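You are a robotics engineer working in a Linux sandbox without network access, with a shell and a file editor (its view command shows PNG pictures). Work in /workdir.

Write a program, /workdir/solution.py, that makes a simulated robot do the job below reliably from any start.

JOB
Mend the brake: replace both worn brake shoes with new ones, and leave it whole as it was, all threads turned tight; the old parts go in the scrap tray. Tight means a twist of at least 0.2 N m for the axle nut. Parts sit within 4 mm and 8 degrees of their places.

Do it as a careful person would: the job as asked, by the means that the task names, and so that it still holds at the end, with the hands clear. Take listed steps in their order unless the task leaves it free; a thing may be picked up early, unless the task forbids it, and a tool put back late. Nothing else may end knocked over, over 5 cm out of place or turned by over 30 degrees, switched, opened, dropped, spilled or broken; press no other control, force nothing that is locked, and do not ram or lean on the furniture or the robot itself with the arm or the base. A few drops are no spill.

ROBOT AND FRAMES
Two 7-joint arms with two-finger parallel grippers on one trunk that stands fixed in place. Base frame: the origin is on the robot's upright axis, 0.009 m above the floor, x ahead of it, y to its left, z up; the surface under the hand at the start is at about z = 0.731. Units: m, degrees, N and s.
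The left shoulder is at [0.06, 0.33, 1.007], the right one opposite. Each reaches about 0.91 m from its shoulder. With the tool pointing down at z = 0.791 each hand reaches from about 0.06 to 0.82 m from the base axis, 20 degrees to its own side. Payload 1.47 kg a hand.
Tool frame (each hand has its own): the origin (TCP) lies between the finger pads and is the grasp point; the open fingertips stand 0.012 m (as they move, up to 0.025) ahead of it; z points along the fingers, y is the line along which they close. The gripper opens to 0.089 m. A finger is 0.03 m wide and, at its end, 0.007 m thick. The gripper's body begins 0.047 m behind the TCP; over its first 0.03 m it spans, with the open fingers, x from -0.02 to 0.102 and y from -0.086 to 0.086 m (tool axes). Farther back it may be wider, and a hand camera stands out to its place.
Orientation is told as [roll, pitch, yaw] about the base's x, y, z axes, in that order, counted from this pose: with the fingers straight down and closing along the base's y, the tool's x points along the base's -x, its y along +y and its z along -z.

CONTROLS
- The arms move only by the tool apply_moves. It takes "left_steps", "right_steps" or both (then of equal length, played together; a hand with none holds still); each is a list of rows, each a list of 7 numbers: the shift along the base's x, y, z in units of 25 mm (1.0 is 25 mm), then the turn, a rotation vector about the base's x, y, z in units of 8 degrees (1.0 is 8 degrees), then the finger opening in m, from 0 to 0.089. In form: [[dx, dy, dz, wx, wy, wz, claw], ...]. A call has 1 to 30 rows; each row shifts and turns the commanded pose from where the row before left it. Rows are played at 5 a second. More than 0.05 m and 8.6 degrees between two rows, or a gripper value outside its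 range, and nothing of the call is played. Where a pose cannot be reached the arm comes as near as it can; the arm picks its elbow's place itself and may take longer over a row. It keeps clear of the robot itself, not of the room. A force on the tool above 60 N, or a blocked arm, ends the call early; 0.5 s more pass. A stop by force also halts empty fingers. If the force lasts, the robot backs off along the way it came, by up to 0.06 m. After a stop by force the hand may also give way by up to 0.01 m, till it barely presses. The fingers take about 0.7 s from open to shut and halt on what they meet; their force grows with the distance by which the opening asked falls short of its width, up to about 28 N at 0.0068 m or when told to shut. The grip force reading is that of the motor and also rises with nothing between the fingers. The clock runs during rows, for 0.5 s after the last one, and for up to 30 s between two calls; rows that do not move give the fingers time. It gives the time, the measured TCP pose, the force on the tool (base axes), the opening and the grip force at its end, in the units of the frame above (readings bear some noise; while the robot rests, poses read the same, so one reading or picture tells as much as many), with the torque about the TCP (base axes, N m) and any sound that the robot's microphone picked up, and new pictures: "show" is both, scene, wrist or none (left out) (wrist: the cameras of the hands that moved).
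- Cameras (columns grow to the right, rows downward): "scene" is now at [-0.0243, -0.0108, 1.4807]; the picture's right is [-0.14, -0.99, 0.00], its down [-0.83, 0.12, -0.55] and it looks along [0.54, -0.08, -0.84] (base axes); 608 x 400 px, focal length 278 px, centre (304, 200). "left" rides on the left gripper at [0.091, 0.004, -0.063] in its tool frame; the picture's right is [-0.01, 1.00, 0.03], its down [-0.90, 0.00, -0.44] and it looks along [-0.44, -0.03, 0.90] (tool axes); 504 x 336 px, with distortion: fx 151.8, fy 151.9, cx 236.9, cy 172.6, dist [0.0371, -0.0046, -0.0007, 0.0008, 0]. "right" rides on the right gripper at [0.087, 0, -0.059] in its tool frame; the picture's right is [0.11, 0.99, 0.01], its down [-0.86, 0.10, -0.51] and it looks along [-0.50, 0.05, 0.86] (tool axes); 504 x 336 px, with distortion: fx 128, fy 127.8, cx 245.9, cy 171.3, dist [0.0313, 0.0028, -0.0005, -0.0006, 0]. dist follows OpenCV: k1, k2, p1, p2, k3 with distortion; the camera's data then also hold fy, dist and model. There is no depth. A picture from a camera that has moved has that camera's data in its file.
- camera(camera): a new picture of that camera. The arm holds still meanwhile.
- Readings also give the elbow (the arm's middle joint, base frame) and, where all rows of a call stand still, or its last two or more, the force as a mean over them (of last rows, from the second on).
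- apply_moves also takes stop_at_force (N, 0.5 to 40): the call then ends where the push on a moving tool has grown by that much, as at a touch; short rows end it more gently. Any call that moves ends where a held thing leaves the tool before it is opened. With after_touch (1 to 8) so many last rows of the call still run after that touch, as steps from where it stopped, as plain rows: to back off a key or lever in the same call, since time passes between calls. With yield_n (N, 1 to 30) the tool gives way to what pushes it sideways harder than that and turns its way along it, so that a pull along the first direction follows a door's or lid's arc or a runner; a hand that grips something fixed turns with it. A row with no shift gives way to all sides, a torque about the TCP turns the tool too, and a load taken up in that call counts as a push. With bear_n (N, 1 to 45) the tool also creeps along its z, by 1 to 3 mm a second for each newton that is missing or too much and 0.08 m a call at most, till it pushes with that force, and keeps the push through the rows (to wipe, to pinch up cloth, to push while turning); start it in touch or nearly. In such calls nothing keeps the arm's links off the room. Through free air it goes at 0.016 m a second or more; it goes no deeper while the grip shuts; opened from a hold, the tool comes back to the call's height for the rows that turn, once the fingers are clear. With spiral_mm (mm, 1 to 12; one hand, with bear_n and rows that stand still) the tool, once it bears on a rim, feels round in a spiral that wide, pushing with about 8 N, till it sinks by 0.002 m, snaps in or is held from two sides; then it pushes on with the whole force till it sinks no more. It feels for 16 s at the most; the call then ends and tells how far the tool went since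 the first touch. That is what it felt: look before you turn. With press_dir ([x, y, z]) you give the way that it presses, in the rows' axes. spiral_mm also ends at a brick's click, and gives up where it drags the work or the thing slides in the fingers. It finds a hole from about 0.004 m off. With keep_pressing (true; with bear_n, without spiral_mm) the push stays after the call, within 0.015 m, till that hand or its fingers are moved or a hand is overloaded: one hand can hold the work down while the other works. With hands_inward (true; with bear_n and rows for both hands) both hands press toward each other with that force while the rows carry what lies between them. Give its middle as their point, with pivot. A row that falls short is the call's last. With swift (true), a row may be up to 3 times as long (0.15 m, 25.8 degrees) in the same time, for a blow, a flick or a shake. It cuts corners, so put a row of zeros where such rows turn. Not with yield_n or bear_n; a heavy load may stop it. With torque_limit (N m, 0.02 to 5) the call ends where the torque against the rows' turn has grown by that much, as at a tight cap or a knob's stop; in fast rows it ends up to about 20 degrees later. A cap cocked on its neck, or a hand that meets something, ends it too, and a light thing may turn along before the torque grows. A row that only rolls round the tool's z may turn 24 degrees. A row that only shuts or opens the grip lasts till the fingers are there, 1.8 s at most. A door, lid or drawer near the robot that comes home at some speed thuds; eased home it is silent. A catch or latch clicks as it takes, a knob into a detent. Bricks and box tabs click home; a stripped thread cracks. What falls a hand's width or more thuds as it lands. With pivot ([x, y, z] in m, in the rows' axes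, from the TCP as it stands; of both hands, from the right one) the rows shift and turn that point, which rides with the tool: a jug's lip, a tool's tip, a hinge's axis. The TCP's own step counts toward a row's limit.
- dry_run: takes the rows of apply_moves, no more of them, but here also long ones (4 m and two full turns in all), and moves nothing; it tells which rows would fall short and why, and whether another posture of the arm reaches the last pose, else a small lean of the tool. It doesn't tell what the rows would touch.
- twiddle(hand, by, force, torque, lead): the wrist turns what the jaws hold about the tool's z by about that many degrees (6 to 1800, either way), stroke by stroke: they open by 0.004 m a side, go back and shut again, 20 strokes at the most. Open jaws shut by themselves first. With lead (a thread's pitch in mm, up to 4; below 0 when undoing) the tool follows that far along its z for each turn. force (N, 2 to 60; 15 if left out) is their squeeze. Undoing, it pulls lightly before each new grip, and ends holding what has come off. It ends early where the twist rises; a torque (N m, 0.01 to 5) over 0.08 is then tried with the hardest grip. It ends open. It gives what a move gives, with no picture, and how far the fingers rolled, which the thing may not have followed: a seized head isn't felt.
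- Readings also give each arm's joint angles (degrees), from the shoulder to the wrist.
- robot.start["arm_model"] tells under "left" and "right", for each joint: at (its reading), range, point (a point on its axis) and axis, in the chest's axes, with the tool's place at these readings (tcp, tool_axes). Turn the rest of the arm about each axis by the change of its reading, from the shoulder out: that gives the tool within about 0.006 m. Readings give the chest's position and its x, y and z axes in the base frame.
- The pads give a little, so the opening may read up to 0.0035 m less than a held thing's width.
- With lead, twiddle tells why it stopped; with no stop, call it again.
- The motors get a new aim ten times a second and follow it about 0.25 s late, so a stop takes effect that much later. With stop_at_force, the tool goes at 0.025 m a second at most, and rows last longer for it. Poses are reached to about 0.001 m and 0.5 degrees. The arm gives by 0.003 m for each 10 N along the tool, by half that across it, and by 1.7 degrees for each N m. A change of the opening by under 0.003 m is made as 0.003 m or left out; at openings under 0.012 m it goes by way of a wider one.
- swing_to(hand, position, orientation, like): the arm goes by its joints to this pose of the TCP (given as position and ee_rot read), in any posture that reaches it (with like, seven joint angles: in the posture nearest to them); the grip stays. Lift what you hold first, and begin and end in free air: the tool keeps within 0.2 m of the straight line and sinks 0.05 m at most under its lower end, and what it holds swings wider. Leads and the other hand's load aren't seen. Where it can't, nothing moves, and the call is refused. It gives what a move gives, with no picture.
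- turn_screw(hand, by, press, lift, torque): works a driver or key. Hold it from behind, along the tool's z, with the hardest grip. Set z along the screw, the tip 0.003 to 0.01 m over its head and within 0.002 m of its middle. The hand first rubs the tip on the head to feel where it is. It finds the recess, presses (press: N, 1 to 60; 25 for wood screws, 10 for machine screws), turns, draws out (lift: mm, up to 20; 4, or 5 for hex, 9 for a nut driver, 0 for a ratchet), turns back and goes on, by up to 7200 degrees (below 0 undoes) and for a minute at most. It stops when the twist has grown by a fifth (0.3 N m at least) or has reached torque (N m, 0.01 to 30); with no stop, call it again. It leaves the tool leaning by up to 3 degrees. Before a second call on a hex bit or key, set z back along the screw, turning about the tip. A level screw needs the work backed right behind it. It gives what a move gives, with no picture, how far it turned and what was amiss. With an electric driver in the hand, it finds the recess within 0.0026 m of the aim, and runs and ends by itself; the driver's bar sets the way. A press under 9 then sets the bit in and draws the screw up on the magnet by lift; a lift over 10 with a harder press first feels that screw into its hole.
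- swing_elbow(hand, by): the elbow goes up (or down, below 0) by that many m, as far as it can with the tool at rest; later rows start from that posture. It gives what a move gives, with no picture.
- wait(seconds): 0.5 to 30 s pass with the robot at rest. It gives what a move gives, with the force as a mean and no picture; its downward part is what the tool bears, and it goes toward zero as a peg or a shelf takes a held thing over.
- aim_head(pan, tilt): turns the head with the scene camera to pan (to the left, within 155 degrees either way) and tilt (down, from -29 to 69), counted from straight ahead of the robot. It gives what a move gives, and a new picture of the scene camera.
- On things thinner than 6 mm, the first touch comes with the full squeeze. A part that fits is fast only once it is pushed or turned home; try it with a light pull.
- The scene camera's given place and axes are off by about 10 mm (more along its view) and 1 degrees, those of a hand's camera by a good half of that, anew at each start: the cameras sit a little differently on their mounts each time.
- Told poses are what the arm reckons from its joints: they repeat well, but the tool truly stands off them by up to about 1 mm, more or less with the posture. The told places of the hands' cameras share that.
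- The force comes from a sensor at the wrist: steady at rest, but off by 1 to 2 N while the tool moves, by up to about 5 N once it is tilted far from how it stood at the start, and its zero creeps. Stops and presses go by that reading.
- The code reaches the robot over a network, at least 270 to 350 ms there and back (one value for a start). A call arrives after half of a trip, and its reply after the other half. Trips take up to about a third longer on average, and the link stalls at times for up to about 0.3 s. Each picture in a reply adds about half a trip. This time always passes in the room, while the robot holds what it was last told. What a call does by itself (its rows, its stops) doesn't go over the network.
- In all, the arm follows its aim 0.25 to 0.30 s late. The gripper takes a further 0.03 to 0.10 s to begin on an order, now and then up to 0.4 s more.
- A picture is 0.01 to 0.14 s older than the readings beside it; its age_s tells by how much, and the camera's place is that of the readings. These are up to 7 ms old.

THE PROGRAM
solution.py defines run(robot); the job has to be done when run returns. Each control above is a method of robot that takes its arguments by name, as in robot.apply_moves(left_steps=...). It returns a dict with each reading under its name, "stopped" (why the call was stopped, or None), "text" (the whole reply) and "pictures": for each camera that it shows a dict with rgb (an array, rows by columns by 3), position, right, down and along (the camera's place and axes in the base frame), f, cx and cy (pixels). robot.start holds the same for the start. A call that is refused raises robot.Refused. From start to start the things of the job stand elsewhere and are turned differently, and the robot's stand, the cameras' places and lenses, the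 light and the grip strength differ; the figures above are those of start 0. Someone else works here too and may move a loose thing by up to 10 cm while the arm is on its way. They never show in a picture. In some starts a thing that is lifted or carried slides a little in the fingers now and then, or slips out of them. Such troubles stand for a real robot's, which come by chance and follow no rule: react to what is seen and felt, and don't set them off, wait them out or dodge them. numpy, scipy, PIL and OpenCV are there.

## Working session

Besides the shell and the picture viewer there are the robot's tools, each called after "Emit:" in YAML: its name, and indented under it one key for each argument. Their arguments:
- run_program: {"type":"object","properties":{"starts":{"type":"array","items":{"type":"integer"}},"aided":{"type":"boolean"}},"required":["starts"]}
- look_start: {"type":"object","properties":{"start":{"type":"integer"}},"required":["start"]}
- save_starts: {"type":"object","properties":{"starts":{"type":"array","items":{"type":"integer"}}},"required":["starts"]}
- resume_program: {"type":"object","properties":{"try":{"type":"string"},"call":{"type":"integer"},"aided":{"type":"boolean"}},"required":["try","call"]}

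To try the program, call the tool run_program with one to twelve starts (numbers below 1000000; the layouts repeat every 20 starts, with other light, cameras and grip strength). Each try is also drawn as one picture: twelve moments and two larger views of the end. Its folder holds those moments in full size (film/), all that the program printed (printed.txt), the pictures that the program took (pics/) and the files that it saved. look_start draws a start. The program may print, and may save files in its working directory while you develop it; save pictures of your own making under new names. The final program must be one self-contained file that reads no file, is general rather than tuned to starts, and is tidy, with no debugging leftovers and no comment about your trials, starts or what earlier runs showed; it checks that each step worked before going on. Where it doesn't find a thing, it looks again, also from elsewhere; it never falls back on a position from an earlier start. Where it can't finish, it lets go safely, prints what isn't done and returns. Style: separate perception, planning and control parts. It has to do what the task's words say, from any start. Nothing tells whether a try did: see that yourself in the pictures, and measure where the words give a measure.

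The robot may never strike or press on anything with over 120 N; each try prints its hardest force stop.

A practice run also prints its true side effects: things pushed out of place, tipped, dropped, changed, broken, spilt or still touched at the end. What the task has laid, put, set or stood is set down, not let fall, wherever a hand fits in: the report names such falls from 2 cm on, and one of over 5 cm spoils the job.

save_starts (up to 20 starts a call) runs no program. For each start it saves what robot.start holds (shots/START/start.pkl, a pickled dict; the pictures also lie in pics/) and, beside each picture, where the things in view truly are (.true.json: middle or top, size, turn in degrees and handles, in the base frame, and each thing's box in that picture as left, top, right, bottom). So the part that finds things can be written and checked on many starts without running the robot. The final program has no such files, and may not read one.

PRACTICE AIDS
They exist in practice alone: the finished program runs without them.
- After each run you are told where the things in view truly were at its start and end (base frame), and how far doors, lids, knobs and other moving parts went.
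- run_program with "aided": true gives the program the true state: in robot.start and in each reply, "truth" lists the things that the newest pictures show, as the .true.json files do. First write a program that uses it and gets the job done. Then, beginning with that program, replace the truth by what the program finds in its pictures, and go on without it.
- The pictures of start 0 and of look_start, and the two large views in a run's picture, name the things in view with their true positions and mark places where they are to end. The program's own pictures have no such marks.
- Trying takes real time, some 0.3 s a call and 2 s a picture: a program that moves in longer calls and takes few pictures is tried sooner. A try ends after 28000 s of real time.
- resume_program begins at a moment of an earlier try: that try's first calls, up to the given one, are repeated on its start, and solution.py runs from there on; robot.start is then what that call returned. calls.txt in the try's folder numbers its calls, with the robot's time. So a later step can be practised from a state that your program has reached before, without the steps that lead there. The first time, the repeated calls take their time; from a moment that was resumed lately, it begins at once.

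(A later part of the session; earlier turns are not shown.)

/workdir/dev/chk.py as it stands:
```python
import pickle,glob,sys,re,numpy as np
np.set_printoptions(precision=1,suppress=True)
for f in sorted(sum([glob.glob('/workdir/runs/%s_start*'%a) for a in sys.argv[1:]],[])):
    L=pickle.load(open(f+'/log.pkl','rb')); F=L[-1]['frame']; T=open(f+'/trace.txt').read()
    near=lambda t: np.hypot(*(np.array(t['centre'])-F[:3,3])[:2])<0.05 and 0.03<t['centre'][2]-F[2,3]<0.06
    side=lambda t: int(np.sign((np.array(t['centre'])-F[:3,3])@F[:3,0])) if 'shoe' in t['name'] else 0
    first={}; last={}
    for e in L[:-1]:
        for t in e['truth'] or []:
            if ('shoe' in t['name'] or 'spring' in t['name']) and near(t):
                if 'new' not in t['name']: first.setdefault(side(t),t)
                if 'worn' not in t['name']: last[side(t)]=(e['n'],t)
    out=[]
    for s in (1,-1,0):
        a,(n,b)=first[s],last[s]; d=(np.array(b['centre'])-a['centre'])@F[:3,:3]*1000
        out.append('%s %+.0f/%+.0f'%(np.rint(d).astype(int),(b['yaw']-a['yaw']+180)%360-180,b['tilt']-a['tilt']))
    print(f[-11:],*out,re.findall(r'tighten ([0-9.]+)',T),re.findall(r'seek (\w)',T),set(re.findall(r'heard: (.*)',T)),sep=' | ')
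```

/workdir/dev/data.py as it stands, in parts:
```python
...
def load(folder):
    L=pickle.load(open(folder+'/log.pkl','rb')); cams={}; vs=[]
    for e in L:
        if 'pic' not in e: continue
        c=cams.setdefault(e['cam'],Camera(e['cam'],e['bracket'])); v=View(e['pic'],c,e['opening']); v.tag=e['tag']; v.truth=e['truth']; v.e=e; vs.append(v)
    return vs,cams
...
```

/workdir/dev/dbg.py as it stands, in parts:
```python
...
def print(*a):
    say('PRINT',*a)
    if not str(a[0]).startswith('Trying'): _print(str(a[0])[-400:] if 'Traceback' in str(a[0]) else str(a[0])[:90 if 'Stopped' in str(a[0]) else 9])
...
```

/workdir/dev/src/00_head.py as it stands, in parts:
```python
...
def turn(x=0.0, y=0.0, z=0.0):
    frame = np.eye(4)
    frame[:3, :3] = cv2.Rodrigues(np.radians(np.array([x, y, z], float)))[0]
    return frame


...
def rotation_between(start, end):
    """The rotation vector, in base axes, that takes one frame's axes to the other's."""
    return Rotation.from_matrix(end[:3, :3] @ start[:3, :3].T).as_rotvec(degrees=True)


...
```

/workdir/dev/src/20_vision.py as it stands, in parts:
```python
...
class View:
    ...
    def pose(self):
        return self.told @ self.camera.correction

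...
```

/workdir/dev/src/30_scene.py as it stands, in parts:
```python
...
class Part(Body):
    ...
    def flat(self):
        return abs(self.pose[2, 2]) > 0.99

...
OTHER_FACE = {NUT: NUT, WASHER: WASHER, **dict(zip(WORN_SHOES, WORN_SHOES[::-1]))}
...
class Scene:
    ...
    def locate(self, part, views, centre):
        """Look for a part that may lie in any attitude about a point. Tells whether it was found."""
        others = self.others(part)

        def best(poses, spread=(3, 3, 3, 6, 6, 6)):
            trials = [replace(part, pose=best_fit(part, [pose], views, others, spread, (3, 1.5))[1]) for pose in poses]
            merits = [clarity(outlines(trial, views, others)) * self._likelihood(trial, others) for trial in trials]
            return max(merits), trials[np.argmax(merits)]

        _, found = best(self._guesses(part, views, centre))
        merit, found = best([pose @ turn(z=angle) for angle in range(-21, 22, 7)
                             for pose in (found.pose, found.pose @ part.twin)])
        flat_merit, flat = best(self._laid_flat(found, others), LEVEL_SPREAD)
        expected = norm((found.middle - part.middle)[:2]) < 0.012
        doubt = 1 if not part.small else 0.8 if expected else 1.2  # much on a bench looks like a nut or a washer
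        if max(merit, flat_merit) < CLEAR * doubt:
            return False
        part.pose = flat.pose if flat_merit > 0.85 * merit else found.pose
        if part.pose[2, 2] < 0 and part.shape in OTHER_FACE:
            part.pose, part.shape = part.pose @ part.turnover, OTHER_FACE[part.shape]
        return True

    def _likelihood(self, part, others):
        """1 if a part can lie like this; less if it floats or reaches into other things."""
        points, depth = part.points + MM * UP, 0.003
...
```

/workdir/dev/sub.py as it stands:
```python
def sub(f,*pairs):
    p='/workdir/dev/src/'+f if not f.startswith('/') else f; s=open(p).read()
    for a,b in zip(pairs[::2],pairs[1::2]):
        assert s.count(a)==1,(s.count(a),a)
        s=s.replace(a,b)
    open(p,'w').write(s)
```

```bash
cd /workdir; cat dev/src/60_job.py; cat dev/dbg.py
```

```text
# ======================================================================================
# The job
# ======================================================================================

PITCH = 1.75             # of the axle's thread (mm)
TIGHT, FIRM = 0.23, 0.3  # the least twist that will do for the nut, and the twist aimed at (N m)
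HOVER = shift(z=-0.028)  # from a grip back to where the hand takes its last look

# Places in the brake's frame over which the hands look down on the bench.
VIEWPOINTS = {"left": ((-0.22, -0.08), (-0.03, -0.16)), "right": ((0.3, -0.02), (0.13, -0.13))}
FURTHER_VIEWPOINTS = (((-0.2, 0.02), (0.2, -0.05)), ((-0.3, -0.04), (0.1, 0.02)), ((-0.12, -0.12), (0.28, -0.14)))


class Job:
    ATTEMPTS = 10

    def __init__(self, robot):
        self.robot = robot
        self.arms = [Arm(robot, side) for side in ("left", "right")]
        self.scene = self.planner = None
        self.cruise = BENCH_HEIGHT + CRUISE + 0.01

    def steps(self):
        return [
            ("find the brake, the new shoes and the scrap tray", self.survey),
            ("take off the nut", lambda: self.park(self.scene.nut)),
            ("take off the washer", lambda: self.park(self.scene.washer)),
            ("take off the drum", lambda: self.park(self.scene.drum)),
            ("take off the spring", lambda: self.park(self.scene.spring)),
            ("scrap the left shoe", lambda: self.scrap(self.scene.worn_shoes[1])),
            ("scrap the right shoe", lambda: self.scrap(self.scene.worn_shoes[0])),
            ("fit the right shoe", lambda: self.fit_shoe(self.scene.new_shoes[0])),
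            ("fit the left shoe", lambda: self.fit_shoe(self.scene.new_shoes[1])),
            ("fit the spring", lambda: self.fit(self.scene.spring)),
            ("fit the drum", lambda: self.fit(self.scene.drum)),
            ("fit the washer", lambda: self.fit(self.scene.washer)),
            ("fit and tighten the nut", lambda: self.fit(self.scene.nut)),
            ("see that both worn shoes lie in the tray", self.check_tray)]

    # ---- Looking

    def send(self, arm, target):
        """Bring an arm to a pose, or over it, with the other arm out of the way."""
        for other in self.arms:
            if other is not arm:
                other.retire(self.cruise)
        arm.travel(target, self.cruise)

    def look_from(self, arm, pose, opening):
        self.send(arm, pose)
        if abs(arm.claw - opening) > MM / 10:
            arm.grip(opening)
        return arm.look()

    def look_down(self, arm, place):
        return self.look_from(arm, looking_down(arm, place), WIDE)

    def look_round(self, arm, centre, openings):
        """Views from a hand that turns over a point, one for each opening of its fingers."""
        over = shift(*centre[:2], self.cruise)
        headings = arm.kinematics.outward(over) + np.linspace(-140, 140, len(openings))
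        return [self.look_from(arm, arm.kinematics.within_reach(over @ turn(z=heading) @ DOWN), opening)
                for heading, opening in zip(headings, openings)]

    def measure_brake(self, pan):
        """Find the brake and correct the hands' cameras by it. Returns it with the far and the near views."""
        for arm in self.arms:
            arm.retire(self.cruise)
        brake = spot_brake(View(self.robot.aim_head(pan=pan, tilt=54)["pictures"]["scene"], Camera("scene")))
        overviews, close_views = [], []
        for arm in sorted(self.arms, key=lambda arm: arm.kinematics.radius(brake.pose)):
            far = [self.look_down(arm, brake.pose @ shift(*place)) for place in VIEWPOINTS[arm.side]]
            near = self.look_round(arm, brake.pose[:3, 3], (0.07, 0.05, 0.035, 0.018))
            calibrate(arm.camera, far + near, brake, first=not overviews)
            overviews, close_views = overviews + far, close_views + near
        self.scene = Scene(brake)
        self.scene.find_nut(close_views)
        return brake, overviews, close_views

    def survey(self):
        brake, overviews, close_views = first_success(self.measure_brake, (0, 25, -25))
        scene = self.scene
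        self.planner, self.cruise = Planner(scene, self.arms), scene.cruise

        def find_things(viewpoints):
            for place in (scene.frame @ shift(*viewpoint) for viewpoint in viewpoints):
                overviews.append(self.look_down(self.planner.nearest_arm(place), place))
            scene.find_tray(overviews)
            scene.find_new_shoes(overviews)
            scene.bench.survey(overviews + close_views, [brake], scene.bodies)

        first_success(find_things, ((), *FURTHER_VIEWPOINTS))
        for arm in sorted(self.arms, key=lambda arm: arm.resting):
            self.touch_bench(arm)

    def touch_bench(self, arm):
        pose, opening = self.planner.sounding(arm)
        self.send(arm, pose)
        arm.grip(opening)
        arm.feel(shift(z=0.007) @ pose, 6)
        arm.feel(shift(z=-0.007) @ pose, 3.5, 0.0015)
        if distance(arm.pose, pose) < 0.005:
            arm.trim = shift(z=arm.pose[2, 3] - pose[2, 3])

    def find(self, part):
        """Look for a part that has fallen or has been moved."""
        def seen_near(centre):
            views = self.look_round(self.planner.nearest_arm(shift(*centre)), centre, [WIDE] * 5)
            return self.scene.locate(part, views, centre)

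        for centre in self.planner.lookouts(part):
            if seen_near(centre) and (norm((part.middle - centre)[:2]) < 0.05 or seen_near(self.planner.lookouts(part)[0])):
                return
        raise Trouble(f"the {part.name} is nowhere to be seen")

    def find_tray(self):
        def look(offset):
            place = shift(*self.scene.tray.pose[:3, 3]) @ shift(*offset)
            self.scene.find_tray([self.look_down(self.planner.nearest_arm(place), place)])

        first_success(look, [(0, 0), (-0.08, 0), (0, 0.08), (0, -0.08)])

    def look_after(self, bodies):
        for body in bodies:
            if body is self.scene.tray:
                self.find_tray()
            else:
                self.find(body)

    # ---- Taking a part

    def approach(self, part, plan):
        """Plan a move and bring its hand over the part. Whatever is no longer in its place is looked for first."""
        sought = []
        while True:
            move = plan(part)
            view = self.look_from(move.arm, part.pose @ move.grip.tool @ HOVER, move.grip.opening)
            gone = self.scene.missing(view, part) + ([] if self.scene.confirm(part, view) else [part])
            gone = [body for body in gone if body not in sought]
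            if not gone:
                return move
            self.look_after(gone)
            sought += gone

    def pick_up(self, part, move):
        arm, grip, scene = move.arm, move.grip, self.scene
        arm.hold = grip
        arm.feel(part.pose @ grip.tool @ HOVER, 8)
        if not scene.confirm(part, arm.look()):
            raise Setback(f"the {part.name} is not where it was")
        target = arm.trim @ part.pose @ grip.tool
        arm.move(target @ HOVER)
        if arm.feel(target, 4, 0.003) > 0.003:
            raise Setback(f"the fingers met something beside the {part.name}")
        if abs(arm.pose[2, 3] - target[2, 3]) > 0.0004 and not arm.stop:
            arm.move(shift(z=target[2, 3] - arm.pose[2, 3]) @ arm.aim)
        if part is scene.nut and scene.on_axle(part):
            self.unscrew(arm)
        arm.take(part, grip)

    def centre_on_axle(self, arm):
        """Set the open fingers upright round the nut, high enough to stay off the washer for another turn or two."""
        lowest = arm.trim @ self.scene.seat(self.scene.nut) @ shift(z=finger_reach(arm.hold.width) + 0.0045)
        upright = turn(z=bearing(arm.pose[:3, 0])) @ DOWN
        arm.move(shift(*lowest[:2, 3], max(lowest[2, 3], arm.pose[2, 3])) @ upright)

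    def unscrew(self, arm):
        for _ in range(6):
            if "come off" in arm.twiddle(by=-720, force=30, lead=-PITCH * self.scene.scale):
                return
            self.centre_on_axle(arm)
        raise Setback("the axle nut does not come off")

    # ---- Putting a part down

    def bring(self, arm, goal):
        """Lift the load clear and carry it to over a pose."""
        way, name = self.planner.way(arm, goal @ arm.hold.tool), arm.load.name
        stuck = way[0, 2, 3] > arm.aim[2, 3] and arm.feel(way[0], 25) > 0.005
        if stuck or arm.loose:
            arm.lay_down()
            raise Setback(f"the {name} does not come free" if stuck else f"the {name} has slid in the fingers")
        arm.move(*way[1:], touch=15)
        if not arm.arrived:
            arm.travel(way[-1], self.cruise + 0.03)

    def follow(self, arm, view):
        self.scene.follow(arm.load, view)
        arm.hold = replace(arm.hold, tool=inv(arm.load.pose) @ arm.pose)

    def let_go(self, arm, part, pose):
        """Leave a part in a pose. Tells whether it is seen to lie there."""
        arm.release()
        part.pose = pose
        for lean in (15, -15, 22, -22):
            view = arm.look()
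            finger = self.scene.clinging(part, view, arm.hold)
            if not finger:
                return part.flat and self.scene.confirm(part, view)
            arm.tip_off(finger * lean)
        return False

    def set_down(self, part, move):
        arm = move.arm
        self.bring(arm, move.goal)
        self.follow(arm, arm.look())
        target = arm.trim @ move.goal @ arm.hold.tool
        arm.move(at_height(target, arm.aim[2, 3]))
        arm.feel(shift(z=0.008) @ target, 8)
        if arm.feel(shift(z=-0.006) @ target, 4, 0.0015) > 0.02:
            self.scene.blocked.append(replace(part, pose=move.goal))
            raise Setback(f"something is in the way of the {part.name}")
        if not self.let_go(arm, part, move.goal):
            self.find(part)

    def swing_out(self, shoe, move):
        move.arm.feel(move.goal @ inv(self.scene.seat(shoe)) @ move.arm.aim, 15, 0.003)
        self.let_go(move.arm, shoe, move.goal)

    def aim_at_seat(self, arm, on_stand):
        """Where the load has to go, by a look at both it and the brake."""
        view = arm.look()
        self.follow(arm, view)
        self.scene.sight_stand(view)
        return self.scene.stand.pose @ on_stand

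    def lower(self, arm, target):
        """Lower the load toward its seat. Tells whether it got there; the nut, whether it got onto its thread."""
        arm.feel(shift(z=-0.004) @ target, 10 if arm.load is self.scene.drum else 4, 0.0015)
        return arm.seek() if arm.load is self.scene.nut else arm.aim[2, 3] - target[2, 3] < 0.003

    def insert(self, part, move):
        arm, scene = move.arm, self.scene
        over = shift(z=(part.entry - part.level) * MM * scene.scale + 0.006) @ arm.trim
        on_stand = inv(scene.stand.pose) @ move.goal
        self.bring(arm, move.goal)
        arm.feel(shift(z=0.003) @ over @ move.goal @ arm.hold.tool, 8)
        for count, offset in enumerate([(0, 0), (0, 0), *arc(0.0012)[::15], *arc(0.0022, 30, 390)[::10]]):
            if count < 2:
                goal = self.aim_at_seat(arm, on_stand)
            target = shift(*offset) @ goal @ arm.hold.tool
            arm.move(over @ target)
            if self.lower(arm, arm.trim @ target):
                break
            arm.move(over @ target, step=0.005)
        else:
            raise Setback(f"the {part.name} does not go into its place")
        if part is scene.nut:
            arm.load = None
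            self.screw_on(arm)
            goal = goal @ turn(z=bearing((inv(goal) @ arm.pose @ inv(arm.hold.tool))[:3, 0]))
        if not self.let_go(arm, part, goal):
            raise Setback(f"the {part.name} does not sit in its place")

    def screw_on(self, arm):
        for turns in np.arange(0, 12, 1.5):
            if "twist" in arm.twiddle(by=540, force=30, lead=PITCH * self.scene.scale, torque=TIGHT):
                break
            self.centre_on_axle(arm)
        if turns < 3 or arm.tighten(FIRM) < TIGHT:
            raise Setback("the axle nut does not run down its thread till it is tight")

    def shut(self, shoe):
        """Push a shoe on its pin against the cam. Tells whether it lies there."""
        arm, start, end = self.planner.shutting(shoe)
        self.send(arm, start)
        arm.grip(0)
        arm.feel(arm.trim @ start, 8)
        arm.feel(arm.trim @ end, 6, 0.0015)
        back = shift(*0.3 * (start - end)[:3, 3]) @ arm.aim
        arm.move(back, shift(z=0.04) @ back, step=0.01)
        shoe.pose = self.scene.seat(shoe)
        return self.scene.confirm(shoe, arm.look()) and distance(shoe.pose, self.scene.seat(shoe)) < 0.003

    # ---- Whole steps

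    def carry(self, part, plan):
        """Move a part as planned, and deal with whatever goes wrong on the way."""
        for _ in range(self.ATTEMPTS):
            move = None
            try:
                if any(arm.load for arm in self.arms):
                    self.put_aside(part)
                move = self.approach(part, plan)
                self.pick_up(part, move)
                if self.scene.on_brake(move.goal):
                    (self.swing_out if move.stopover else self.insert)(part, move)
                else:
                    self.set_down(part, move)
                if not move.stopover:
                    return
            except Setback as setback:
                print(f"Trying again: {setback}.")
                if move:
                    move.grip.cost += 0.3
                if not any(arm.load for arm in self.arms):
                    self.open_hands()
                    self.find(part)
        raise Trouble(f"the {part.name} could not be moved")

    def open_hands(self):
        for arm in self.arms:
            if arm.hold and not arm.resting:
                arm.release()

    def put_aside(self, part):
        self.set_down(part, self.planner.parking(part))
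        if part is self.scene.spring:
            for shoe in self.scene.new_shoes:
                if self.scene.on_brake(shoe.pose):
                    self.shut(shoe)

    def park(self, part):
        self.carry(part, self.planner.parking)

    def scrap(self, shoe):
        self.carry(shoe, self.planner.scrapping)

    def fit(self, part):
        self.carry(part, self.planner.fitting)

    def fit_shoe(self, shoe):
        for _ in range(3):
            self.fit(shoe)
            if self.shut(shoe) or self.shut(shoe):
                return
            self.find(shoe)
        raise Trouble(f"the {shoe.name} does not shut")

    def check_tray(self):
        scene = self.scene
        for _ in range(3):
            place = scene.tray.pose
            self.look_after(scene.missing(self.look_down(self.planner.nearest_arm(place), place)))
            strays = [shoe for shoe in scene.worn_shoes if not scene.in_tray(shoe)]
            if not strays:
                return
            self.scrap(strays[0])
        raise Trouble("a worn shoe does not stay in the tray")

    def withdraw(self):
        """Set down whatever is still held, and take both hands clear."""
        for arm in self.arms:
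            with suppress(Trouble, Setback, self.robot.Refused):
                if arm.load:
                    self.set_down(arm.load, self.planner.parking(arm.load))
            with suppress(Setback, self.robot.Refused):
                if arm.load:
                    arm.lay_down()
                arm.retire(self.cruise)


def first_success(action, variants):
    """Try an action with one variant after the other, till it has no setback."""
    for variant in variants:
        try:
            return action(variant)
        except Setback as setback:
            reason = str(setback)
    raise Trouble(reason)


def run(robot):
    job = Job(robot)
    steps = job.steps()
    try:
        while steps:
            steps[0][1]()
            steps.pop(0)
        print("The brake has its new shoes and is closed tight; the worn shoes lie in the scrap tray.")
    except (Trouble, Setback, robot.Refused) as trouble:
        print(f"Stopped: {trouble}. Not done: {'; '.join(name for name, _ in steps)}.")
    job.withdraw()


# ---------------- practice logging ----------------
import pickle, traceback, time as _time
np.set_printoptions(precision=1,suppress=True,linewidth=200)
LOG=[]; CALLS=[]; STOP_AT=0; STATE={'n':0,'truth':[], 't':0,'ag':0}; TRACE=[]
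TRUE={'axle nut':'axle nut','washer':'axle washer','drum':'ribbed alloy drum','return spring':'horseshoe return spring','worn':'worn brake shoe','new':'new brake shoe'}
def say(*a):
    TRACE.append(' '.join(map(str,('[%d %.0fs]'%(STATE['n'],STATE['t']),*a))))
    if a[0] in('SETBACK','DROP'): _print(TRACE[-1])
_print=print
def print(*a):
    say('PRINT',*a)
    if not str(a[0]).startswith('Trying'): _print(str(a[0])[-400:] if 'Traceback' in str(a[0]) else str(a[0])[:90 if 'Stopped' in str(a[0]) else 9])
class Spy:
    def __init__(s,r): s.r=r; s.start=r.start; s.Refused=r.Refused
    def __getattr__(s,k):
        def f(**kw):
            try: r=getattr(s.r,k)(**kw)
            except s.Refused as e: say('   REFUSED',k,str(e)[:100],{a:np.round(b,3).tolist() for a,b in kw.items() if a!='hand'}); raise
            STATE['n']+=1
            STATE['t']=r.get('time_s',STATE['t'])
            side=kw.get('hand') or ('left' if 'left_steps' in kw else 'right' if 'right_steps' in kw else None)
            if side:
                arm={a.side:a for a in STATE['job'].arms}[side]
                CALLS.append('%d %s %s %s rows %s aim %s pos %s rot %s J %s F %s w %s | %s'%(STATE['n'],'/'.join([x.name for x in traceback.extract_stack() if x.name not in('f','g','<lambda>','run','<listcomp>')][-3:]),k,side[0],len(kw.get(side+'_steps',[])),np.array(kw.get('position',arm.aim[:3,3]))*1000,np.array(r[side+'_position'])*1000,r[side+'_ee_rot'],np.rint(r[side+'_joint angles']).astype(int),r[side+'_force'],r[side+'_gripper_width'],
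                    ' '.join(l for l in r.get('text','').split('\n') if not l.startswith(('left_','right_','chest','head pan','time_s','truth')))[:260]))
                if STATE['n']==STOP_AT: raise RuntimeError('stop')
            for name,p in (r.get('pictures') or {}).items():
                STATE['truth']=r.get('truth') or []; job=STATE['job']; arm={a.side:a for a in job.arms}.get(name)
                sc=job.scene
                LOG.append(dict(tag='/'.join([x.name for x in traceback.extract_stack() if x.name not in('f','g','<lambda>','run','look','look_from','<listcomp>')][-2:]),n=STATE['n'],cam=name,pic=p,opening=arm and arm.opening,bracket=arm and arm.camera.bracket,truth=r.get('truth'),
                    load=arm and arm.load and arm.load.name,parts=sc and {q.name:q.pose for q in sc.parts},sides=sc and {q.name:q.side for q in sc.parts},tray=sc and sc.tray and (sc.tray.pose,sc.tray.scale)))
            if r.get('stopped') or k=='twiddle':
                side=kw.get('hand') or ('left' if 'left_steps' in kw else 'right')
                say('  ',k,side[0],'STOP',(r.get('stopped') or '').replace('the force on the tool changed by as much as was asked','touch').split('; the commanded')[0].split('hand): ')[-1][:150],np.array(r[side+'_position'])*1000,r[side+'_force'],r[side+'_gripper_width'],(r[side+'_ee_rot'],r[side+'_torque']) if k=='twiddle' else '')
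            for line in r.get('text','').split('\n'):
                if 'heard' in line or 'sound' in line: say('   SOUND',line[:150])
            if r.get('stops so far')!=STATE.get('stops') and r.get('stops so far'): STATE['stops']=r.get('stops so far'); say('   STOPS',STATE['stops'])
            return r
        return f
def off(part):
    ts=[t for t in STATE['truth'] if t['name']==(TRUE.get(part.name) or TRUE[part.name.split()[0]])]
    c=transform(part.placing,{'washer':(0,0,2.5),'axle nut':(0,0,5.5),'drum':(0,0,31.2),'return spring':(0,-4.7,8)}.get(part.name) or (part.side*(32 if 'new' in part.name else 30.7),0,12))
    if not ts: return ''
    t=min(ts,key=lambda t:norm(c-t['centre'])); return 'err %s yaw %.0f/%s tilt %.0f/%s'%((c-t['centre'])*1000,bearing(part.pose[:3,0]),t.get('yaw'),np.degrees(np.arccos(np.clip(part.pose[2,2],-1,1))),t.get('tilt'))
def trace(cls,name,show):
    f=getattr(cls,name)
    def g(*a,**k):
        before=a[1].pose if len(a)>1 and isinstance(a[1],Part) else None
        t=_time.process_time(); r=f(*a,**k); s=show(a,r,before)
        if s: say(name,s,'(%.1fs)'%(_time.process_time()-t))
        return r
    setattr(cls,name,g)
_bf=best_fit
def best_fit(*a,**k):
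    r=_bf(*a,**k); STATE['ag']=r[0]; STATE.setdefault('ags',[]).append((getattr(a[0],'name','tray' if a[0].shape is TRAY else '')[:6],round(float(r[0]),2))); return r
def ags(): return STATE.pop('ags',[])
def moved(a,r,b): return '%s %s ag %s moved %s %s %s'%(a[1].name,r,sorted([x[1] for x in ags()])[-2:],(a[1].middle-replace(a[1],pose=b).middle)*1000,rotation_between(b,a[1].pose),off(a[1]))
for n in ('confirm','follow','locate'): trace(Scene,n,moved)
trace(Scene,'missing',lambda a,r,b:'%s %s'%('GONE %s'%[getattr(x,'name','tray') for x in r] if r else '',ags()))
trace(Scene,'sight_stand',lambda a,r,b:'%s'%((a[0].stand.pose-a[0].frame)[:3,3]*1000))
for n in ('parking','scrapping','fitting'): trace(Planner,n,lambda a,r,b:'== %s %s cost %.1f %s %s'%(a[1].name,r.arm.side,r.cost,'STOPOVER'*r.stopover,(r.goal@r.grip.tool)[:3,3]*1000))
trace(Job,'survey',lambda a,r,b:'%s scale %.3f trims %s %s'%(a[0].scene.frame[:3,3]*1000,a[0].scene.scale,np.array([x.trim[2,3]*1000 for x in a[0].arms]),len(ags())))
trace(Arm,'tighten',lambda a,r,b:'%.2f'%r)
trace(Arm,'feel',lambda a,r,b:len(a)>3 and a[3]==0.0015 and a[0].load and '%s %s short %.1f'%(traceback.extract_stack()[-3].name,a[0].load.name,r*1000-(4 if traceback.extract_stack()[-3].name=='lower' else 6)))
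trace(Arm,'seek',lambda a,r,b:'%s %s'%(r,a[0].pose[:3,3]*1000))
_init=Job.__init__
def _i(s,r): STATE['job']=s; _init(s,r)
Job.__init__=_i
_si=Setback.__init__
Setback.__init__=lambda s,*a:(say('SETBACK',*a),_si(s,*a))[1]
_run=run
def run(robot):
    try: _run(Spy(robot))
    except Exception: print(traceback.format_exc())
    finally:
        job=STATE['job']; sc=job.scene
        LOG.append(dict(corr={a.side:a.camera.correction for a in job.arms},frame=sc and sc.frame,scale=sc and sc.scale,bench=sc and (sc.bench.top,sc.bench.heights),start={k:v for k,v in robot.start.items() if k!='pictures'}))
        pickle.dump(LOG,open('log.pkl','wb')); open('moves.txt','w').write('\n'.join(CALLS)+'\n'); open('trace.txt','w').write('\n'.join(TRACE)+'\n')
```

```bash
cd /workdir/dev; cat sub.py; python - <<'E'
from sub import sub
sub('30_scene.py','''        part.pose = flat.pose if flat_merit > 0.85 * merit else found.pose
        if part.pose[2, 2] < 0 and part.shape in OTHER_FACE:
            part.pose, part.shape = part.pose @ part.turnover, OTHER_FACE[part.shape]
        return True
''','''        pose = flat.pose if flat_merit > 0.85 * merit else found.pose
        if pose[2, 2] < 0 and part.shape in OTHER_FACE:
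            pose, part.shape = pose @ part.turnover, OTHER_FACE[part.shape]
        alike = [pose @ turn(z=yaw) for yaw in range(0, 360, part.period)]
        part.pose = min(alike, key=lambda pose: norm(rotation_between(part.pose, pose)))
        return True
''')
E
python - <<'E'
import pickle,numpy as np
L=pickle.load(open(__import__('glob').glob('/workdir/runs/039_start81*')[0]+'/log.pkl','rb')); F=L[-1]['frame']; print(F)
for e in L[:-1]:
    print(e['n'],e['tag'],[(t['name'][:9],np.round((np.array(t['centre'])-F[:3,3])@F[:3,:3]*1000).astype(int).tolist(),t.get('yaw'),t.get('tilt')) for t in e['truth'] or [] if 'spring' in t['name']])
E
```

```text
def sub(f,*pairs):
    p='/workdir/dev/src/'+f if not f.startswith('/') else f; s=open(p).read()
    for a,b in zip(pairs[::2],pairs[1::2]):
        assert s.count(a)==1,(s.count(a),a)
        s=s.replace(a,b)
    open(p,'w').write(s)
[[-0.09565934  0.99541413  0.          0.50826058]
 [-0.99541413 -0.09565934  0.         -0.02673378]
 [ 0.          0.          1.          0.74406551]
 [ 0.          0.          0.          1.        ]]
3 first_success/measure_brake []
6 measure_brake/look_down []
8 measure_brake/look_down []
12 measure_brake/look_round []
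15 measure_brake/look_round []
18 measure_brake/look_round []
21 measure_brake/look_round []
26 measure_brake/look_down []
28 measure_brake/look_down []
32 measure_brake/look_round []
35 measure_brake/look_round []
38 measure_brake/look_round []
41 measure_brake/look_round []
60 carry/approach []
62 carry/pick_up []
75 carry/set_down []
82 set_down/let_go []
86 carry/approach []
88 carry/pick_up []
95 carry/set_down []
102 set_down/let_go []
108 carry/approach []
110 carry/pick_up []
116 carry/set_down [('horseshoe', [0, -5, 49], -95.0, 0)]
123 set_down/let_go [('horseshoe', [0, -5, 49], -95.0, 0)]
128 carry/approach [('horseshoe', [0, -5, 49], -95.0, 0)]
130 carry/pick_up [('horseshoe', [0, -5, 49], -95.0, 0)]
138 carry/set_down [('horseshoe', [-260, -149, 31], -91.0, 7)]
145 set_down/let_go [('horseshoe', [-261, -150, 5], -95.0, 7)]
150 carry/approach [('horseshoe', [-261, -150, 5], -95.0, 7)]
152 carry/pick_up [('horseshoe', [-261, -150, 5], -95.0, 7)]
159 swing_out/let_go []
167 carry/approach [('horseshoe', [-261, -150, 5], -95.0, 7)]
169 carry/pick_up [('horseshoe', [-261, -150, 5], -95.0, 7)]
177 carry/set_down [('horseshoe', [-261, -150, 5], -95.0, 7)]
184 set_down/let_go [('horseshoe', [-261, -150, 5], -95.0, 7)]
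191 carry/approach [('horseshoe', [-261, -150, 5], -95.0, 7)]
193 carry/pick_up [('horseshoe', [-261, -150, 5], -95.0, 7)]
201 swing_out/let_go [('horseshoe', [-261, -150, 5], -95.0, 7)]
204 carry/approach [('horseshoe', [-261, -150, 5], -95.0, 7)]
206 carry/pick_up [('horseshoe', [-261, -150, 5], -95.0, 7)]
214 carry/set_down [('horseshoe', [-261, -150, 5], -95.0, 7)]
221 set_down/let_go [('horseshoe', [-261, -150, 5], -95.0, 7)]
228 carry/approach [('horseshoe', [-261, -150, 5], -95.0, 7)]
230 carry/pick_up [('horseshoe', [-261, -150, 5], -95.0, 7)]
238 insert/aim_at_seat [('horseshoe', [-261, -150, 5], -95.0, 7)]
244 insert/let_go [('horseshoe', [-261, -150, 5], -95.0, 7)]
252 fit_shoe/shut [('horseshoe', [-261, -150, 5], -95.0, 7)]
259 carry/approach [('horseshoe', [-261, -150, 5], -95.0, 7)]
261 carry/pick_up [('horseshoe', [-261, -150, 5], -95.0, 7)]
271 insert/aim_at_seat [('horseshoe', [-261, -150, 5], -95.0, 7)]
277 insert/let_go [('horseshoe', [-261, -150, 5], -95.0, 7)]
285 fit_shoe/shut [('horseshoe', [-261, -150, 5], -95.0, 7)]
290 carry/approach [('horseshoe', [-261, -150, 5], -95.0, 7)]
292 carry/pick_up [('horseshoe', [-261, -150, 5], -95.0, 7)]
300 insert/aim_at_seat [('horseshoe', [1, -5, 66], -95.0, 1)]
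306 insert/let_go [('horseshoe', [1, -5, 49], -95.0, 0)]
311 carry/approach [('horseshoe', [1, -5, 49], -95.0, 0)]
313 carry/pick_up [('horseshoe', [1, -5, 49], -95.0, 0)]
322 insert/aim_at_seat [('horseshoe', [1, -5, 49], -95.0, 0)]
329 insert/let_go [('horseshoe', [1, -5, 49], -95.0, 0)]
335 carry/approach []
337 carry/pick_up []
346 insert/aim_at_seat []
353 insert/let_go []
357 carry/approach []
359 carry/pick_up []
368 insert/aim_at_seat []
387 insert/let_go []
394 check_tray/look_down []
```

```bash
cd /workdir/dev; sed -i "s/if 'shoe' in t\['name'\] else 0/if 'brake shoe' in t['name'] else 0/" chk.py; python chk.py 038 039
```

```text
038_start60 | [0 0 0] +0/+0 | [0 1 0] +0/+0 | [-1  0  0] +0/+0 | ['0.62'] | ['F', 'F', 'T'] | set()
038_start65 | [0 0 0] +0/+0 | [1 0 0] +1/+0 | [ 0 -1  0] +0/+0 | ['0.38'] | ['T'] | set()
038_start68 | [-1  0  0] +0/+0 | [0 0 0] +0/+0 | [ 0 -1  0] +0/+0 | ['0.43'] | ['F'] | set()
038_start72 | [-1  0  0] +0/+0 | [-1  0  0] +0/+0 | [0 0 0] +0/+0 | ['0.42'] | ['F'] | set()
038_start73 | [0 0 0] +0/+0 | [0 0 0] +0/+0 | [0 1 0] +0/+0 | ['0.37'] | ['T'] | set()
038_start74 | [-1  0  0] +0/+0 | [0 0 0] +0/+0 | [0 1 0] +0/+0 | ['0.30'] | ['F', 'F', 'F', 'T', 'F'] | set()
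038_start75 | [0 0 0] +1/+0 | [ 0 -1  0] +0/+0 | [0 0 0] +0/+0 | ['0.30'] | ['F'] | set()
038_start76 | [0 1 0] +0/+0 | [1 0 0] +0/+0 | [1 1 0] +0/+0 | ['0.37'] | ['T'] | set()
038_start77 | [0 0 0] +0/+0 | [1 0 0] +0/+0 | [0 0 0] +0/+0 | ['0.38'] | ['F'] | set()
038_start78 | [0 0 0] +0/+0 | [1 1 0] +0/+0 | [ 0 -1  0] +0/+0 | ['0.51'] | ['F', 'T'] | set()
038_start79 | [0 0 0] +0/+0 | [-1  0  0] +0/+0 | [-1 -1  0] +0/+0 | ['0.40'] | ['T'] | set()
038_start80 | [0 0 0] +0/+0 | [1 1 0] +1/+0 | [-1  0  0] +1/+0 | ['0.39'] | ['T'] | set()
039_start81 | [0 1 0] +0/+0 | [0 0 0] +0/+0 | [1 0 0] +0/+0 | ['0.34'] | ['T'] | set()
039_start82 | [0 0 0] +1/+0 | [1 0 0] +0/+0 | [1 1 0] +0/+0 | ['0.41'] | ['T'] | set()
039_start83 | [0 0 0] -1/+0 | [1 0 0] +0/+0 | [0 0 0] +0/+0 | ['0.41'] | ['T'] | set()
039_start84 | [0 0 0] +0/+0 | [0 0 0] +0/+0 | [0 0 0] +0/+0 | ['0.43'] | ['T'] | set()
039_start85 | [0 0 0] +0/+0 | [1 0 0] +1/+0 | [ 1 -1  0] +0/+0 | ['0.37'] | ['T'] | set()
039_start86 | [ 0 -1  0] +0/+0 | [0 0 0] +0/+0 | [ 0 -1  0] +0/+0 | ['0.39'] | ['T'] | set()
039_start87 | [0 0 0] +0/+0 | [0 0 0] +0/+0 | [0 0 0] +0/+0 | ['0.40'] | ['T'] | set()
039_start88 | [0 1 0] +0/+0 | [0 0 0] +0/+0 | [0 0 0] +0/+0 | ['0.37'] | ['T'] | set()
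039_start89 | [0 0 0] +0/+0 | [ 1 -1  0] +0/+0 | [0 0 0] +1/+0 | ['0.34'] | ['T'] | set()
039_start90 | [-1  0  0] +0/+0 | [0 1 0] +0/+0 | [1 0 0] +0/+0 | ['0.32'] | ['T'] | set()
039_start91 | [0 0 0] +0/+0 | [1 0 0] +0/+0 | [1 0 0] +1/+0 | ['0.33'] | ['T'] | set()
039_start92 | [-1  0  0] +0/+0 | [0 0 0] +0/+0 | [0 0 0] +1/+0 | ['0.37'] | ['T'] | set()
```

```bash
cd /workdir; ls; ls shots | tr '\n' ' '; ls shots/0 shots/0/pics; cat dev/lib.py | head -60
```

```text
dev
pics
runs
shots
solution.py
start0
0 1 10 11 12 13 14 15 16 17 18 19 2 20 28 29 3 38 4 48 5 58 6 7 8 9 shots/0:
pics
start.pkl

shots/0/pics:
000_left.json
000_left.png
000_left.true.json
000_right.json
000_right.png
000_right.true.json
000_scene.json
000_scene.png
000_scene.true.json
import glob,pickle,sys,time
for _f in sorted(glob.glob('/workdir/dev/src/*.py')): exec(compile(open(_f).read(),_f,'exec'),globals())
np.set_printoptions(precision=2,suppress=True,linewidth=170)
def overlay(view,outs,z=4,crop=True,size=None,label='',gam=1.0,pad=12,dots=True):
    pts=np.vstack([o.pixels() for o in outs]) if outs else np.zeros((0,2))
    H,W=view.image.shape[:2]
    if crop and len(pts):
        c=(pts.min(0)+pts.max(0))/2; h=(pts.max(0)-pts.min(0)).max()/2+pad
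        size=size or 500; z=size/(2*h); o0=c-h; wh=(size,size)
    else:
        o0=np.zeros(2); wh=(int(W*z),int(H*z))
        if size: z=size/W; wh=(size,size)
    M=np.array([[z,0,-o0[0]*z],[0,z,-o0[1]*z]])
    im=cv2.warpAffine(((view.image/255)**gam*255)[:,:,::-1].astype('u1'),M,wh,flags=cv2.INTER_CUBIC)
    for o in outs*dots:
        o.match(1.2)
        for p,b in zip((o.pixels()-o0)*z,o.belief):
            cv2.circle(im,(int(p[0]*16),int(p[1]*16)),14,(0,255,0) if b>0.3 else (255,0,255),-1,cv2.LINE_AA,4)
    cv2.putText(im,label,(3,14),0,0.45,(0,0,0),3); cv2.putText(im,label,(3,14),0,0.45,(0,255,255),1)
    return im
def sheet(ims,nc=3,name='/workdir/dev/m.png'):
    ims=list(ims)
    while len(ims)%nc: ims.append(ims[0]*0)
    cv2.imwrite(name,np.vstack([np.hstack(ims[i:i+nc]) for i in range(0,len(ims),nc)]))
def dims(outs,shape,tols=(3,2,1.2,1.2)):
    """per-loop corrections (dx, dy, offset, foot, top) that best explain the matches"""
    walls=shape.walls; outs=[o for o in outs if o.body.shape is shape and len(o.points)]
    info=[]
    for o in outs:
        best=np.full(len(o.points),1e9); B=np.zeros((len(o.points),3,5*len(walls)))
        for k,(pr,loop) in enumerate(walls):
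            s=np.roll(loop,-1,0)-loop; L=norm(s,axis=1); t=s/L[:,None]
            d=o.points[:,None,:2]-loop; a=np.clip((d*t).sum(2),0,L); e=norm(d-a[...,None]*t,axis=2); j=e.argmin(1); e=e.min(1)
            z=o.points[:,2]; vert=o.tangents[:,2]>0.5
            e=e+np.where(vert,np.maximum(0,np.maximum(pr.foot-z,z-pr.top)),np.minimum(abs(z-pr.foot),abs(z-pr.top)))
            m=e<best-1e-6; best[m]=e[m]; B[m]=0
            B[m,0,5*k]=1; B[m,1,5*k+1]=1; B[m,0,5*k+2]=t[j[m],1]; B[m,1,5*k+2]=-t[j[m],0]
            f=(z[m]-pr.foot)/(pr.top-pr.foot); B[m,2,5*k+3]=1-f; B[m,2,5*k+4]=f
        info.append((o,o.points.copy(),B))
    def arrange(v):
        for o,p,B in info: o.points=p+B@v
    v=adjust(lambda:outs,arrange,np.tile([1,1,2,2,2],len(walls)),tols).reshape(-1,5)
    for k,(pr,loop) in enumerate(walls):
        n=[sum((o.belief*(B[:,2,5*k+j]>0.99)).sum() for o,p,B in info) for j in (3,4)]; N=[sum((B[:,2,5*k+j]>0.99).sum() for o,p,B in info) for j in (3,4)]
        print(k,'c',(loop.max(0)+loop.min(0))/2,'half',np.ptp(loop,axis=0)/2,'| dxy',v[k,:2],'off %.2f'%v[k,2],'foot %.1f (%d/%d) top %.1f (%d/%d)'%(pr.foot+v[k,3],n[0],N[0],pr.top+v[k,4],n[1],N[1]))
```

```bash
cd /workdir/dev; python - <<'E'
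import json,cv2,numpy as np
ims=[]
for s in (0,1,2,3,4,5,6,7):
    d=json.load(open(f'/workdir/shots/{s}/pics/000_scene.true.json'))
    items=d if isinstance(d,list) else d.get('things') or list(d.values())[0]
    if s==0: print(items)
    im=cv2.imread(f'/workdir/shots/{s}/pics/000_scene.png')
    L=[t for t in items if 'leaflet' in t['name'] or 'sheet' in t['name'] or 'manual' in t['name']]
    print(s,L)
E
```

```text
[{'name': 'new brake shoe', 'centre': [0.349, -0.26, 0.743], 'size': [0.059, 0.114, 0.024], 'yaw': -124.0, 'tilt': 0, 'foot_top_z': [0.731, 0.754], 'box': [354, 209, 380, 243]}, {'name': 'new brake shoe', 'centre': [0.379, -0.156, 0.743], 'size': [0.059, 0.114, 0.024], 'yaw': -112.0, 'tilt': 180, 'foot_top_z': [0.731, 0.754], 'box': [320, 206, 343, 239]}, {'name': 'ribbed alloy drum', 'centre': [0.483, 0.0, 0.797], 'size': [0.143, 0.143, 0.062], 'yaw': -92.0, 'tilt': 0, 'foot_top_z': [0.766, 0.828], 'box': [254, 174, 301, 216]}, {'name': 'axle washer', 'centre': [0.483, 0.0, 0.83], 'size': [0.031, 0.031, 0.005], 'yaw': -92.0, 'tilt': 0, 'foot_top_z': [0.828, 0.833], 'box': [271, 181, 282, 189]}, {'name': 'axle nut', 'centre': [0.483, 0.0, 0.84], 'size': [0.019, 0.022, 0.011], 'yaw': 61.0, 'tilt': 0, 'foot_top_z': [0.835, 0.846], 'box': [272, 178, 280, 186]}, {'name': 'scrap', 'top': [0.485, 0.204, 0.735], 'size': [0.21, 0.175], 'yaw': -104.0}, {'name': 'scrap tray', 'centre': [0.485, 0.204, 0.744], 'size': [0.216, 0.181, 0.026], 'yaw': -104.0, 'tilt': 0, 'foot_top_z': [0.731, 0.757], 'box': [169, 180, 253, 237]}, {'name': 'cylinder barrel', 'centre': [0.336, -0.381, 0.77], 'size': [0.109, 0.11, 0.078], 'yaw': -101.0, 'tilt': 0, 'foot_top_z': [0.731, 0.808], 'box': [388, 199, 438, 242]}, {'name': 'cylinder head', 'centre': [0.513, -0.348, 0.753], 'size':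 [0.108, 0.096, 0.044], 'yaw': -82.0, 'tilt': 0, 'foot_top_z': [0.731, 0.775], 'box': [361, 166, 402, 198]}]
0 []
1 []
2 [{'name': 'brake leaflet', 'centre': [0.69, -0.141, 0.864], 'size': [0.391, 0.179, 0.247], 'yaw': -100.0, 'tilt': 0, 'foot_top_z': [0.74, 0.987], 'box': [238, 80, 343, 158]}]
3 []
4 []
5 []
6 []
7 []
```

```bash
cd /workdir/dev; python - <<'E'
import json,cv2,numpy as np,pickle,glob
ims=[]
for f in sorted(glob.glob('/workdir/runs/039_start*'))[:6]:
    L=pickle.load(open(f+'/log.pkl','rb'))
    im=L[0]['pic']['rgb'][:,:,::-1]
    ims.append(cv2.resize(im[50:200,190:430],None,fx=2.6,fy=2.6,interpolation=cv2.INTER_CUBIC))
cv2.imwrite('m.png',np.vstack([np.hstack(ims[i:i+2]) for i in range(0,6,2)]))
E
```

```text
(no output)
```

View /workdir/dev/m.png

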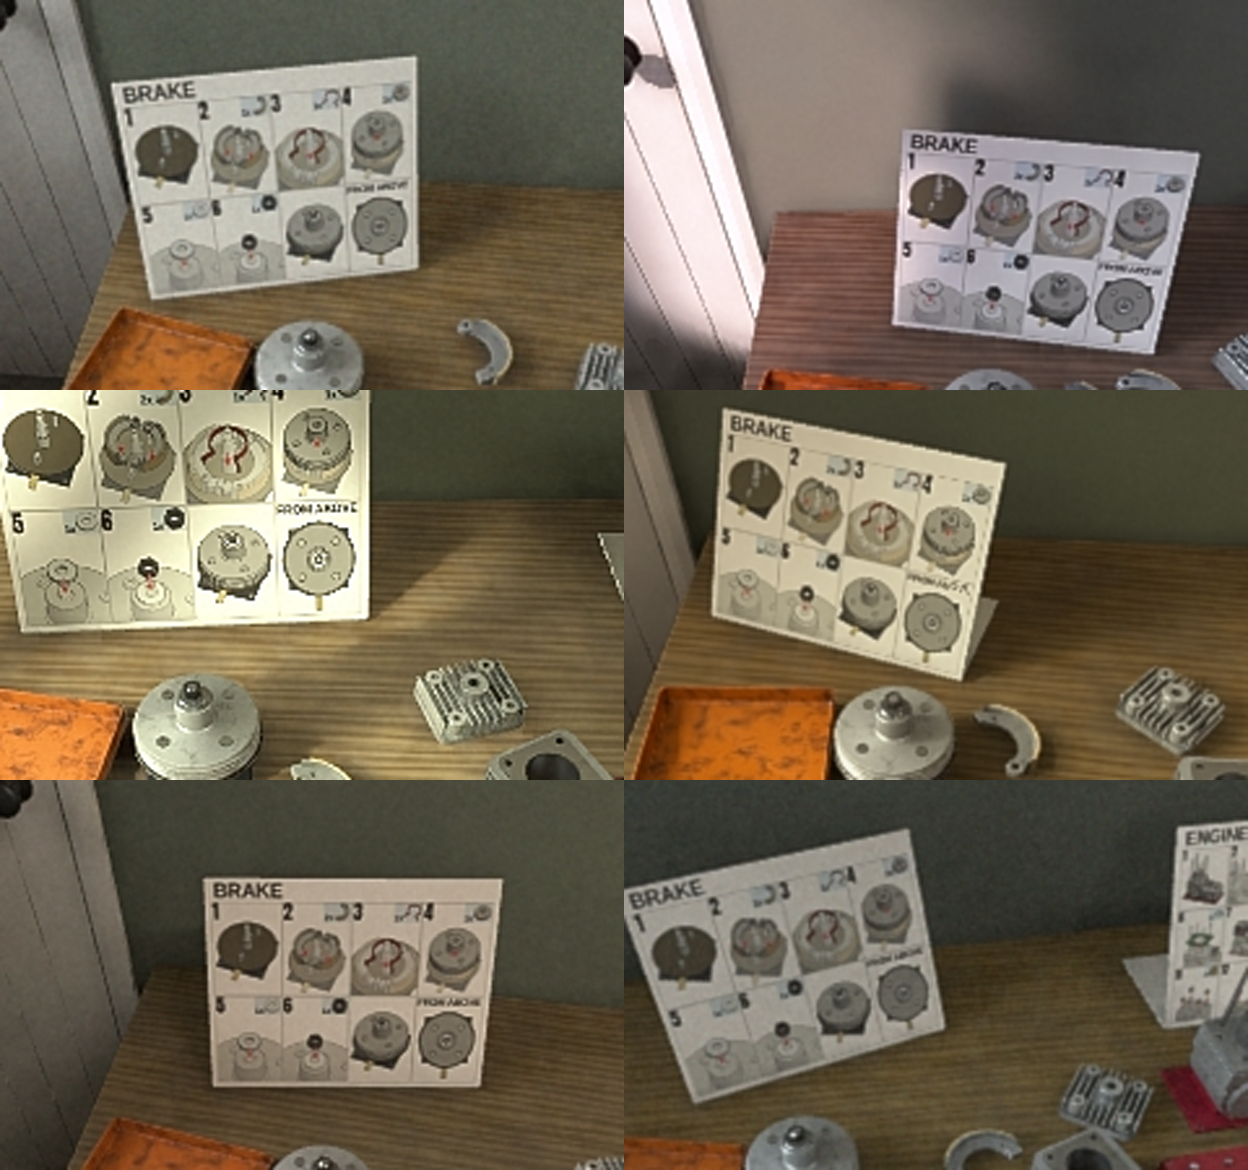

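```bash
cd /workdir/dev; cat src/*.py > /tmp/final.py; awk 'length>120{print FILENAME":"FNR": "length": "$0}' src/*.py; python - <<'E'
import ast,re,collections
s=open('/tmp/final.py').read(); t=ast.parse(s)
names=collections.Counter()
for n in ast.walk(t):
    if isinstance(n,ast.Name) and isinstance(n.ctx,ast.Load): names[n.id]+=1
    if isinstance(n,ast.Attribute) and isinstance(n.ctx,ast.Load): names[n.attr]+=1
for n in ast.walk(t):
    if isinstance(n,(ast.FunctionDef,ast.ClassDef)) and not names[n.name]: print('unused def',n.name)
    if isinstance(n,ast.Name) and isinstance(n.ctx,ast.Store) and not names[n.id]: print('unused name',n.id,n.lineno)
    if isinstance(n,ast.Attribute) and isinstance(n.ctx,ast.Store) and not names[n.attr]: print('unused attr',n.attr,n.lineno)
    if isinstance(n,(ast.Import,ast.ImportFrom)):
        for a in n.names:
            if not names[a.asname or a.name]: print('unused import',a.name)
    if isinstance(n,ast.FunctionDef):
        used={x.id for x in ast.walk(n) if isinstance(x,ast.Name) and isinstance(x.ctx,ast.Load)}
        for a in n.args.args+n.args.kwonlyargs:
            if a.arg not in used and a.arg!='self': print('unused arg',n.name,a.arg)
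        for x in ast.walk(n):
            if isinstance(x,ast.Name) and isinstance(x.ctx,ast.Store) and x.id not in used and x.id!='_': print('unused local',n.name,x.id)
E
python -m pyflakes /tmp/final.py 2>&1 | head; sed -n 55,130p src/20_vision.py
```

```text
src/20_vision.py:275: 121:             for (i, j, level), (x, y, _) in zip((corners + (half - steps, half - steps, 0)).tolist(), tangents.tolist()):
src/30_scene.py:406: 121:         buried = np.any([heights < unknown - depth, ~self.bench.top[cells], *(body.fills(points) for body in others)], 0)
src/40_planning.py:171: 124:         return [pinch(part, (0, 0, height), heading, width, play, lean, cost=cost + lean / 15, fitting=fitting and not lean)
src/40_planning.py:318: 121:             move = self._best(part, self.landing(part)[None], np.zeros(1), self.scene.room(part), lambda grip: grip.flat)
src/50_control.py:47: 122:         return not self.stop and distance(self.pose, self.aim) < 0.006 and norm(rotation_between(self.pose, self.aim)) < 3
src/50_control.py:60: 123:         """Go from pose to pose in straight lines, with touch only till that force is felt. Tells if nothing stopped it."""
src/50_control.py:157: 121:         """Shut the fingers and turn them clockwise, bit by bit, till they feel this torque. Tells the most they felt."""
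src/60_job.py:112: 124:             if seen_near(centre) and (norm((part.middle - centre)[:2]) < 0.05 or seen_near(self.planner.lookouts(part)[0])):
unused def __init__
unused def __init__
unused def __init__
unused def __init__
unused def __init__
unused def __init__
unused def __init__
unused def __init__
unused def __init__
unused def __init__
unused def __init__
unused def __init__
unused name _ 597
unused name _ 537
unused name _ 1228
unused name _ 1637
unused name _ 1894
unused name _ 2005
unused name _ 2049
unused name _ 2058
unused name _ 385
unused name _ 385
unused name _ 797
unused name _ 963
unused name _ 1068
unused name _ 1127
unused name _ 1209
unused name _ 589
unused name _ 681
unused name _ 2098
python3.13: No module named pyflakes
    @property
    def pose(self):
        return self.told @ self.camera.correction

    @cached_property
    def tool(self):
        return self.told @ inv(self.camera.bracket)

    @cached_property
    def fingers(self):
        if self.opening is None:
            return []
        tip = shift(0, self.opening / 2, finger_reach(self.opening))
        return [Body(FINGER, self.tool @ turn(z=side) @ tip) for side in (0, 180)]

    def _bulge(self, r2):
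        k1, k2, _, _, k3 = self.lens
        return 1 + r2 * (k1 + r2 * (k2 + r2 * k3))

    def project(self, points):
        local = transform(inv(self.pose), points)
        depth = np.maximum(local[..., 2], 1e-6)
        x, y = local[..., 0] / depth, local[..., 1] / depth
        p1, p2 = self.lens[2:4]
        r2 = np.minimum(x * x + y * y, self.field)
        bulge = np.where(r2 < self.field, self._bulge(r2) + 2 * (p1 * y + p2 * x), max(1, self._bulge(self.field)))
        return np.stack([x * bulge + p2 * r2, y * bulge + p1 * r2], -1) * self.focal + self.centre

    def shows(self, pixels, margin=3):
        return ((pixels > margin) & (pixels < np.array(self.image.shape[1::-1]) - 1 - margin)).all(-1)

    def mask(self, bodies):
        """1 where these bodies cover the picture."""
        mask = np.zeros(self.image.shape[:2], np.float32)
        for body in bodies:
            for prism in body.shape.prisms:
                foot, top = (np.rint(self.project(transform(body.placing, np.insert(prism.outline, 2, z, 1))))
                             .clip(-5000, 5000).astype(np.int32) for z in (prism.foot, prism.top))
                walls = np.stack([foot, top, np.roll(top, 1, 0), np.roll(foot, 1, 0)], 1)
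                for face in (foot, top, *walls):
                    cv2.fillPoly(mask, [face], 1)
        return mask

    @cached_property
    def finger_mask(self):
        return cv2.dilate(self.mask(self.fingers and [*self.fingers, Body(PALM, self.tool)]), np.ones((3, 3)))

    @cached_property
    def tints(self):
        """The picture's colours with their brightness taken out."""
        levels = np.log(blurred(self.image, 1) + 8)
        return levels - levels.mean(2, keepdims=True)

    def sees(self, pixels):
        """Which of an array of pixels lie in the picture and clear of the hand."""
        return sample(1 - self.finger_mask, pixels, cv2.BORDER_CONSTANT) > 0.99

    @cached_property
    def edgels(self):
        """The picture's edge points: places, strengths from 0 to 1, and a tree to look them up."""
        smooth = blurred(self.image, 0.6)
        power, direction = edge_tensor(smooth)
        slope = np.sqrt((power + abs(direction)) / 2).astype(np.float32)
        angle = np.angle(direction) / 2
        normal = np.stack([np.cos(angle), np.sin(angle)], -1)
        grid = np.stack(np.meshgrid(np.arange(slope.shape[1]), np.arange(slope.shape[0])), -1)
        behind, ahead = sample(slope, grid - normal), sample(slope, grid + normal)
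        contrast = slope / (smooth.mean(2) + 60)
        peak = (slope > behind) & (slope >= ahead) & (contrast > 0.02)
        offset = (behind - ahead)[peak] / (behind + ahead - 2 * slope)[peak] / 2
        places = grid[peak] + normal[peak] * offset[:, None]
        strength = 1 - np.exp(-contrast[peak] / 0.06)
        return places, strength, cKDTree(np.c_[self._key(places, normal[peak]), 2.5 * (1 - strength)])

    def _key(self, pixels, normals):
        x, y = normals.T
```

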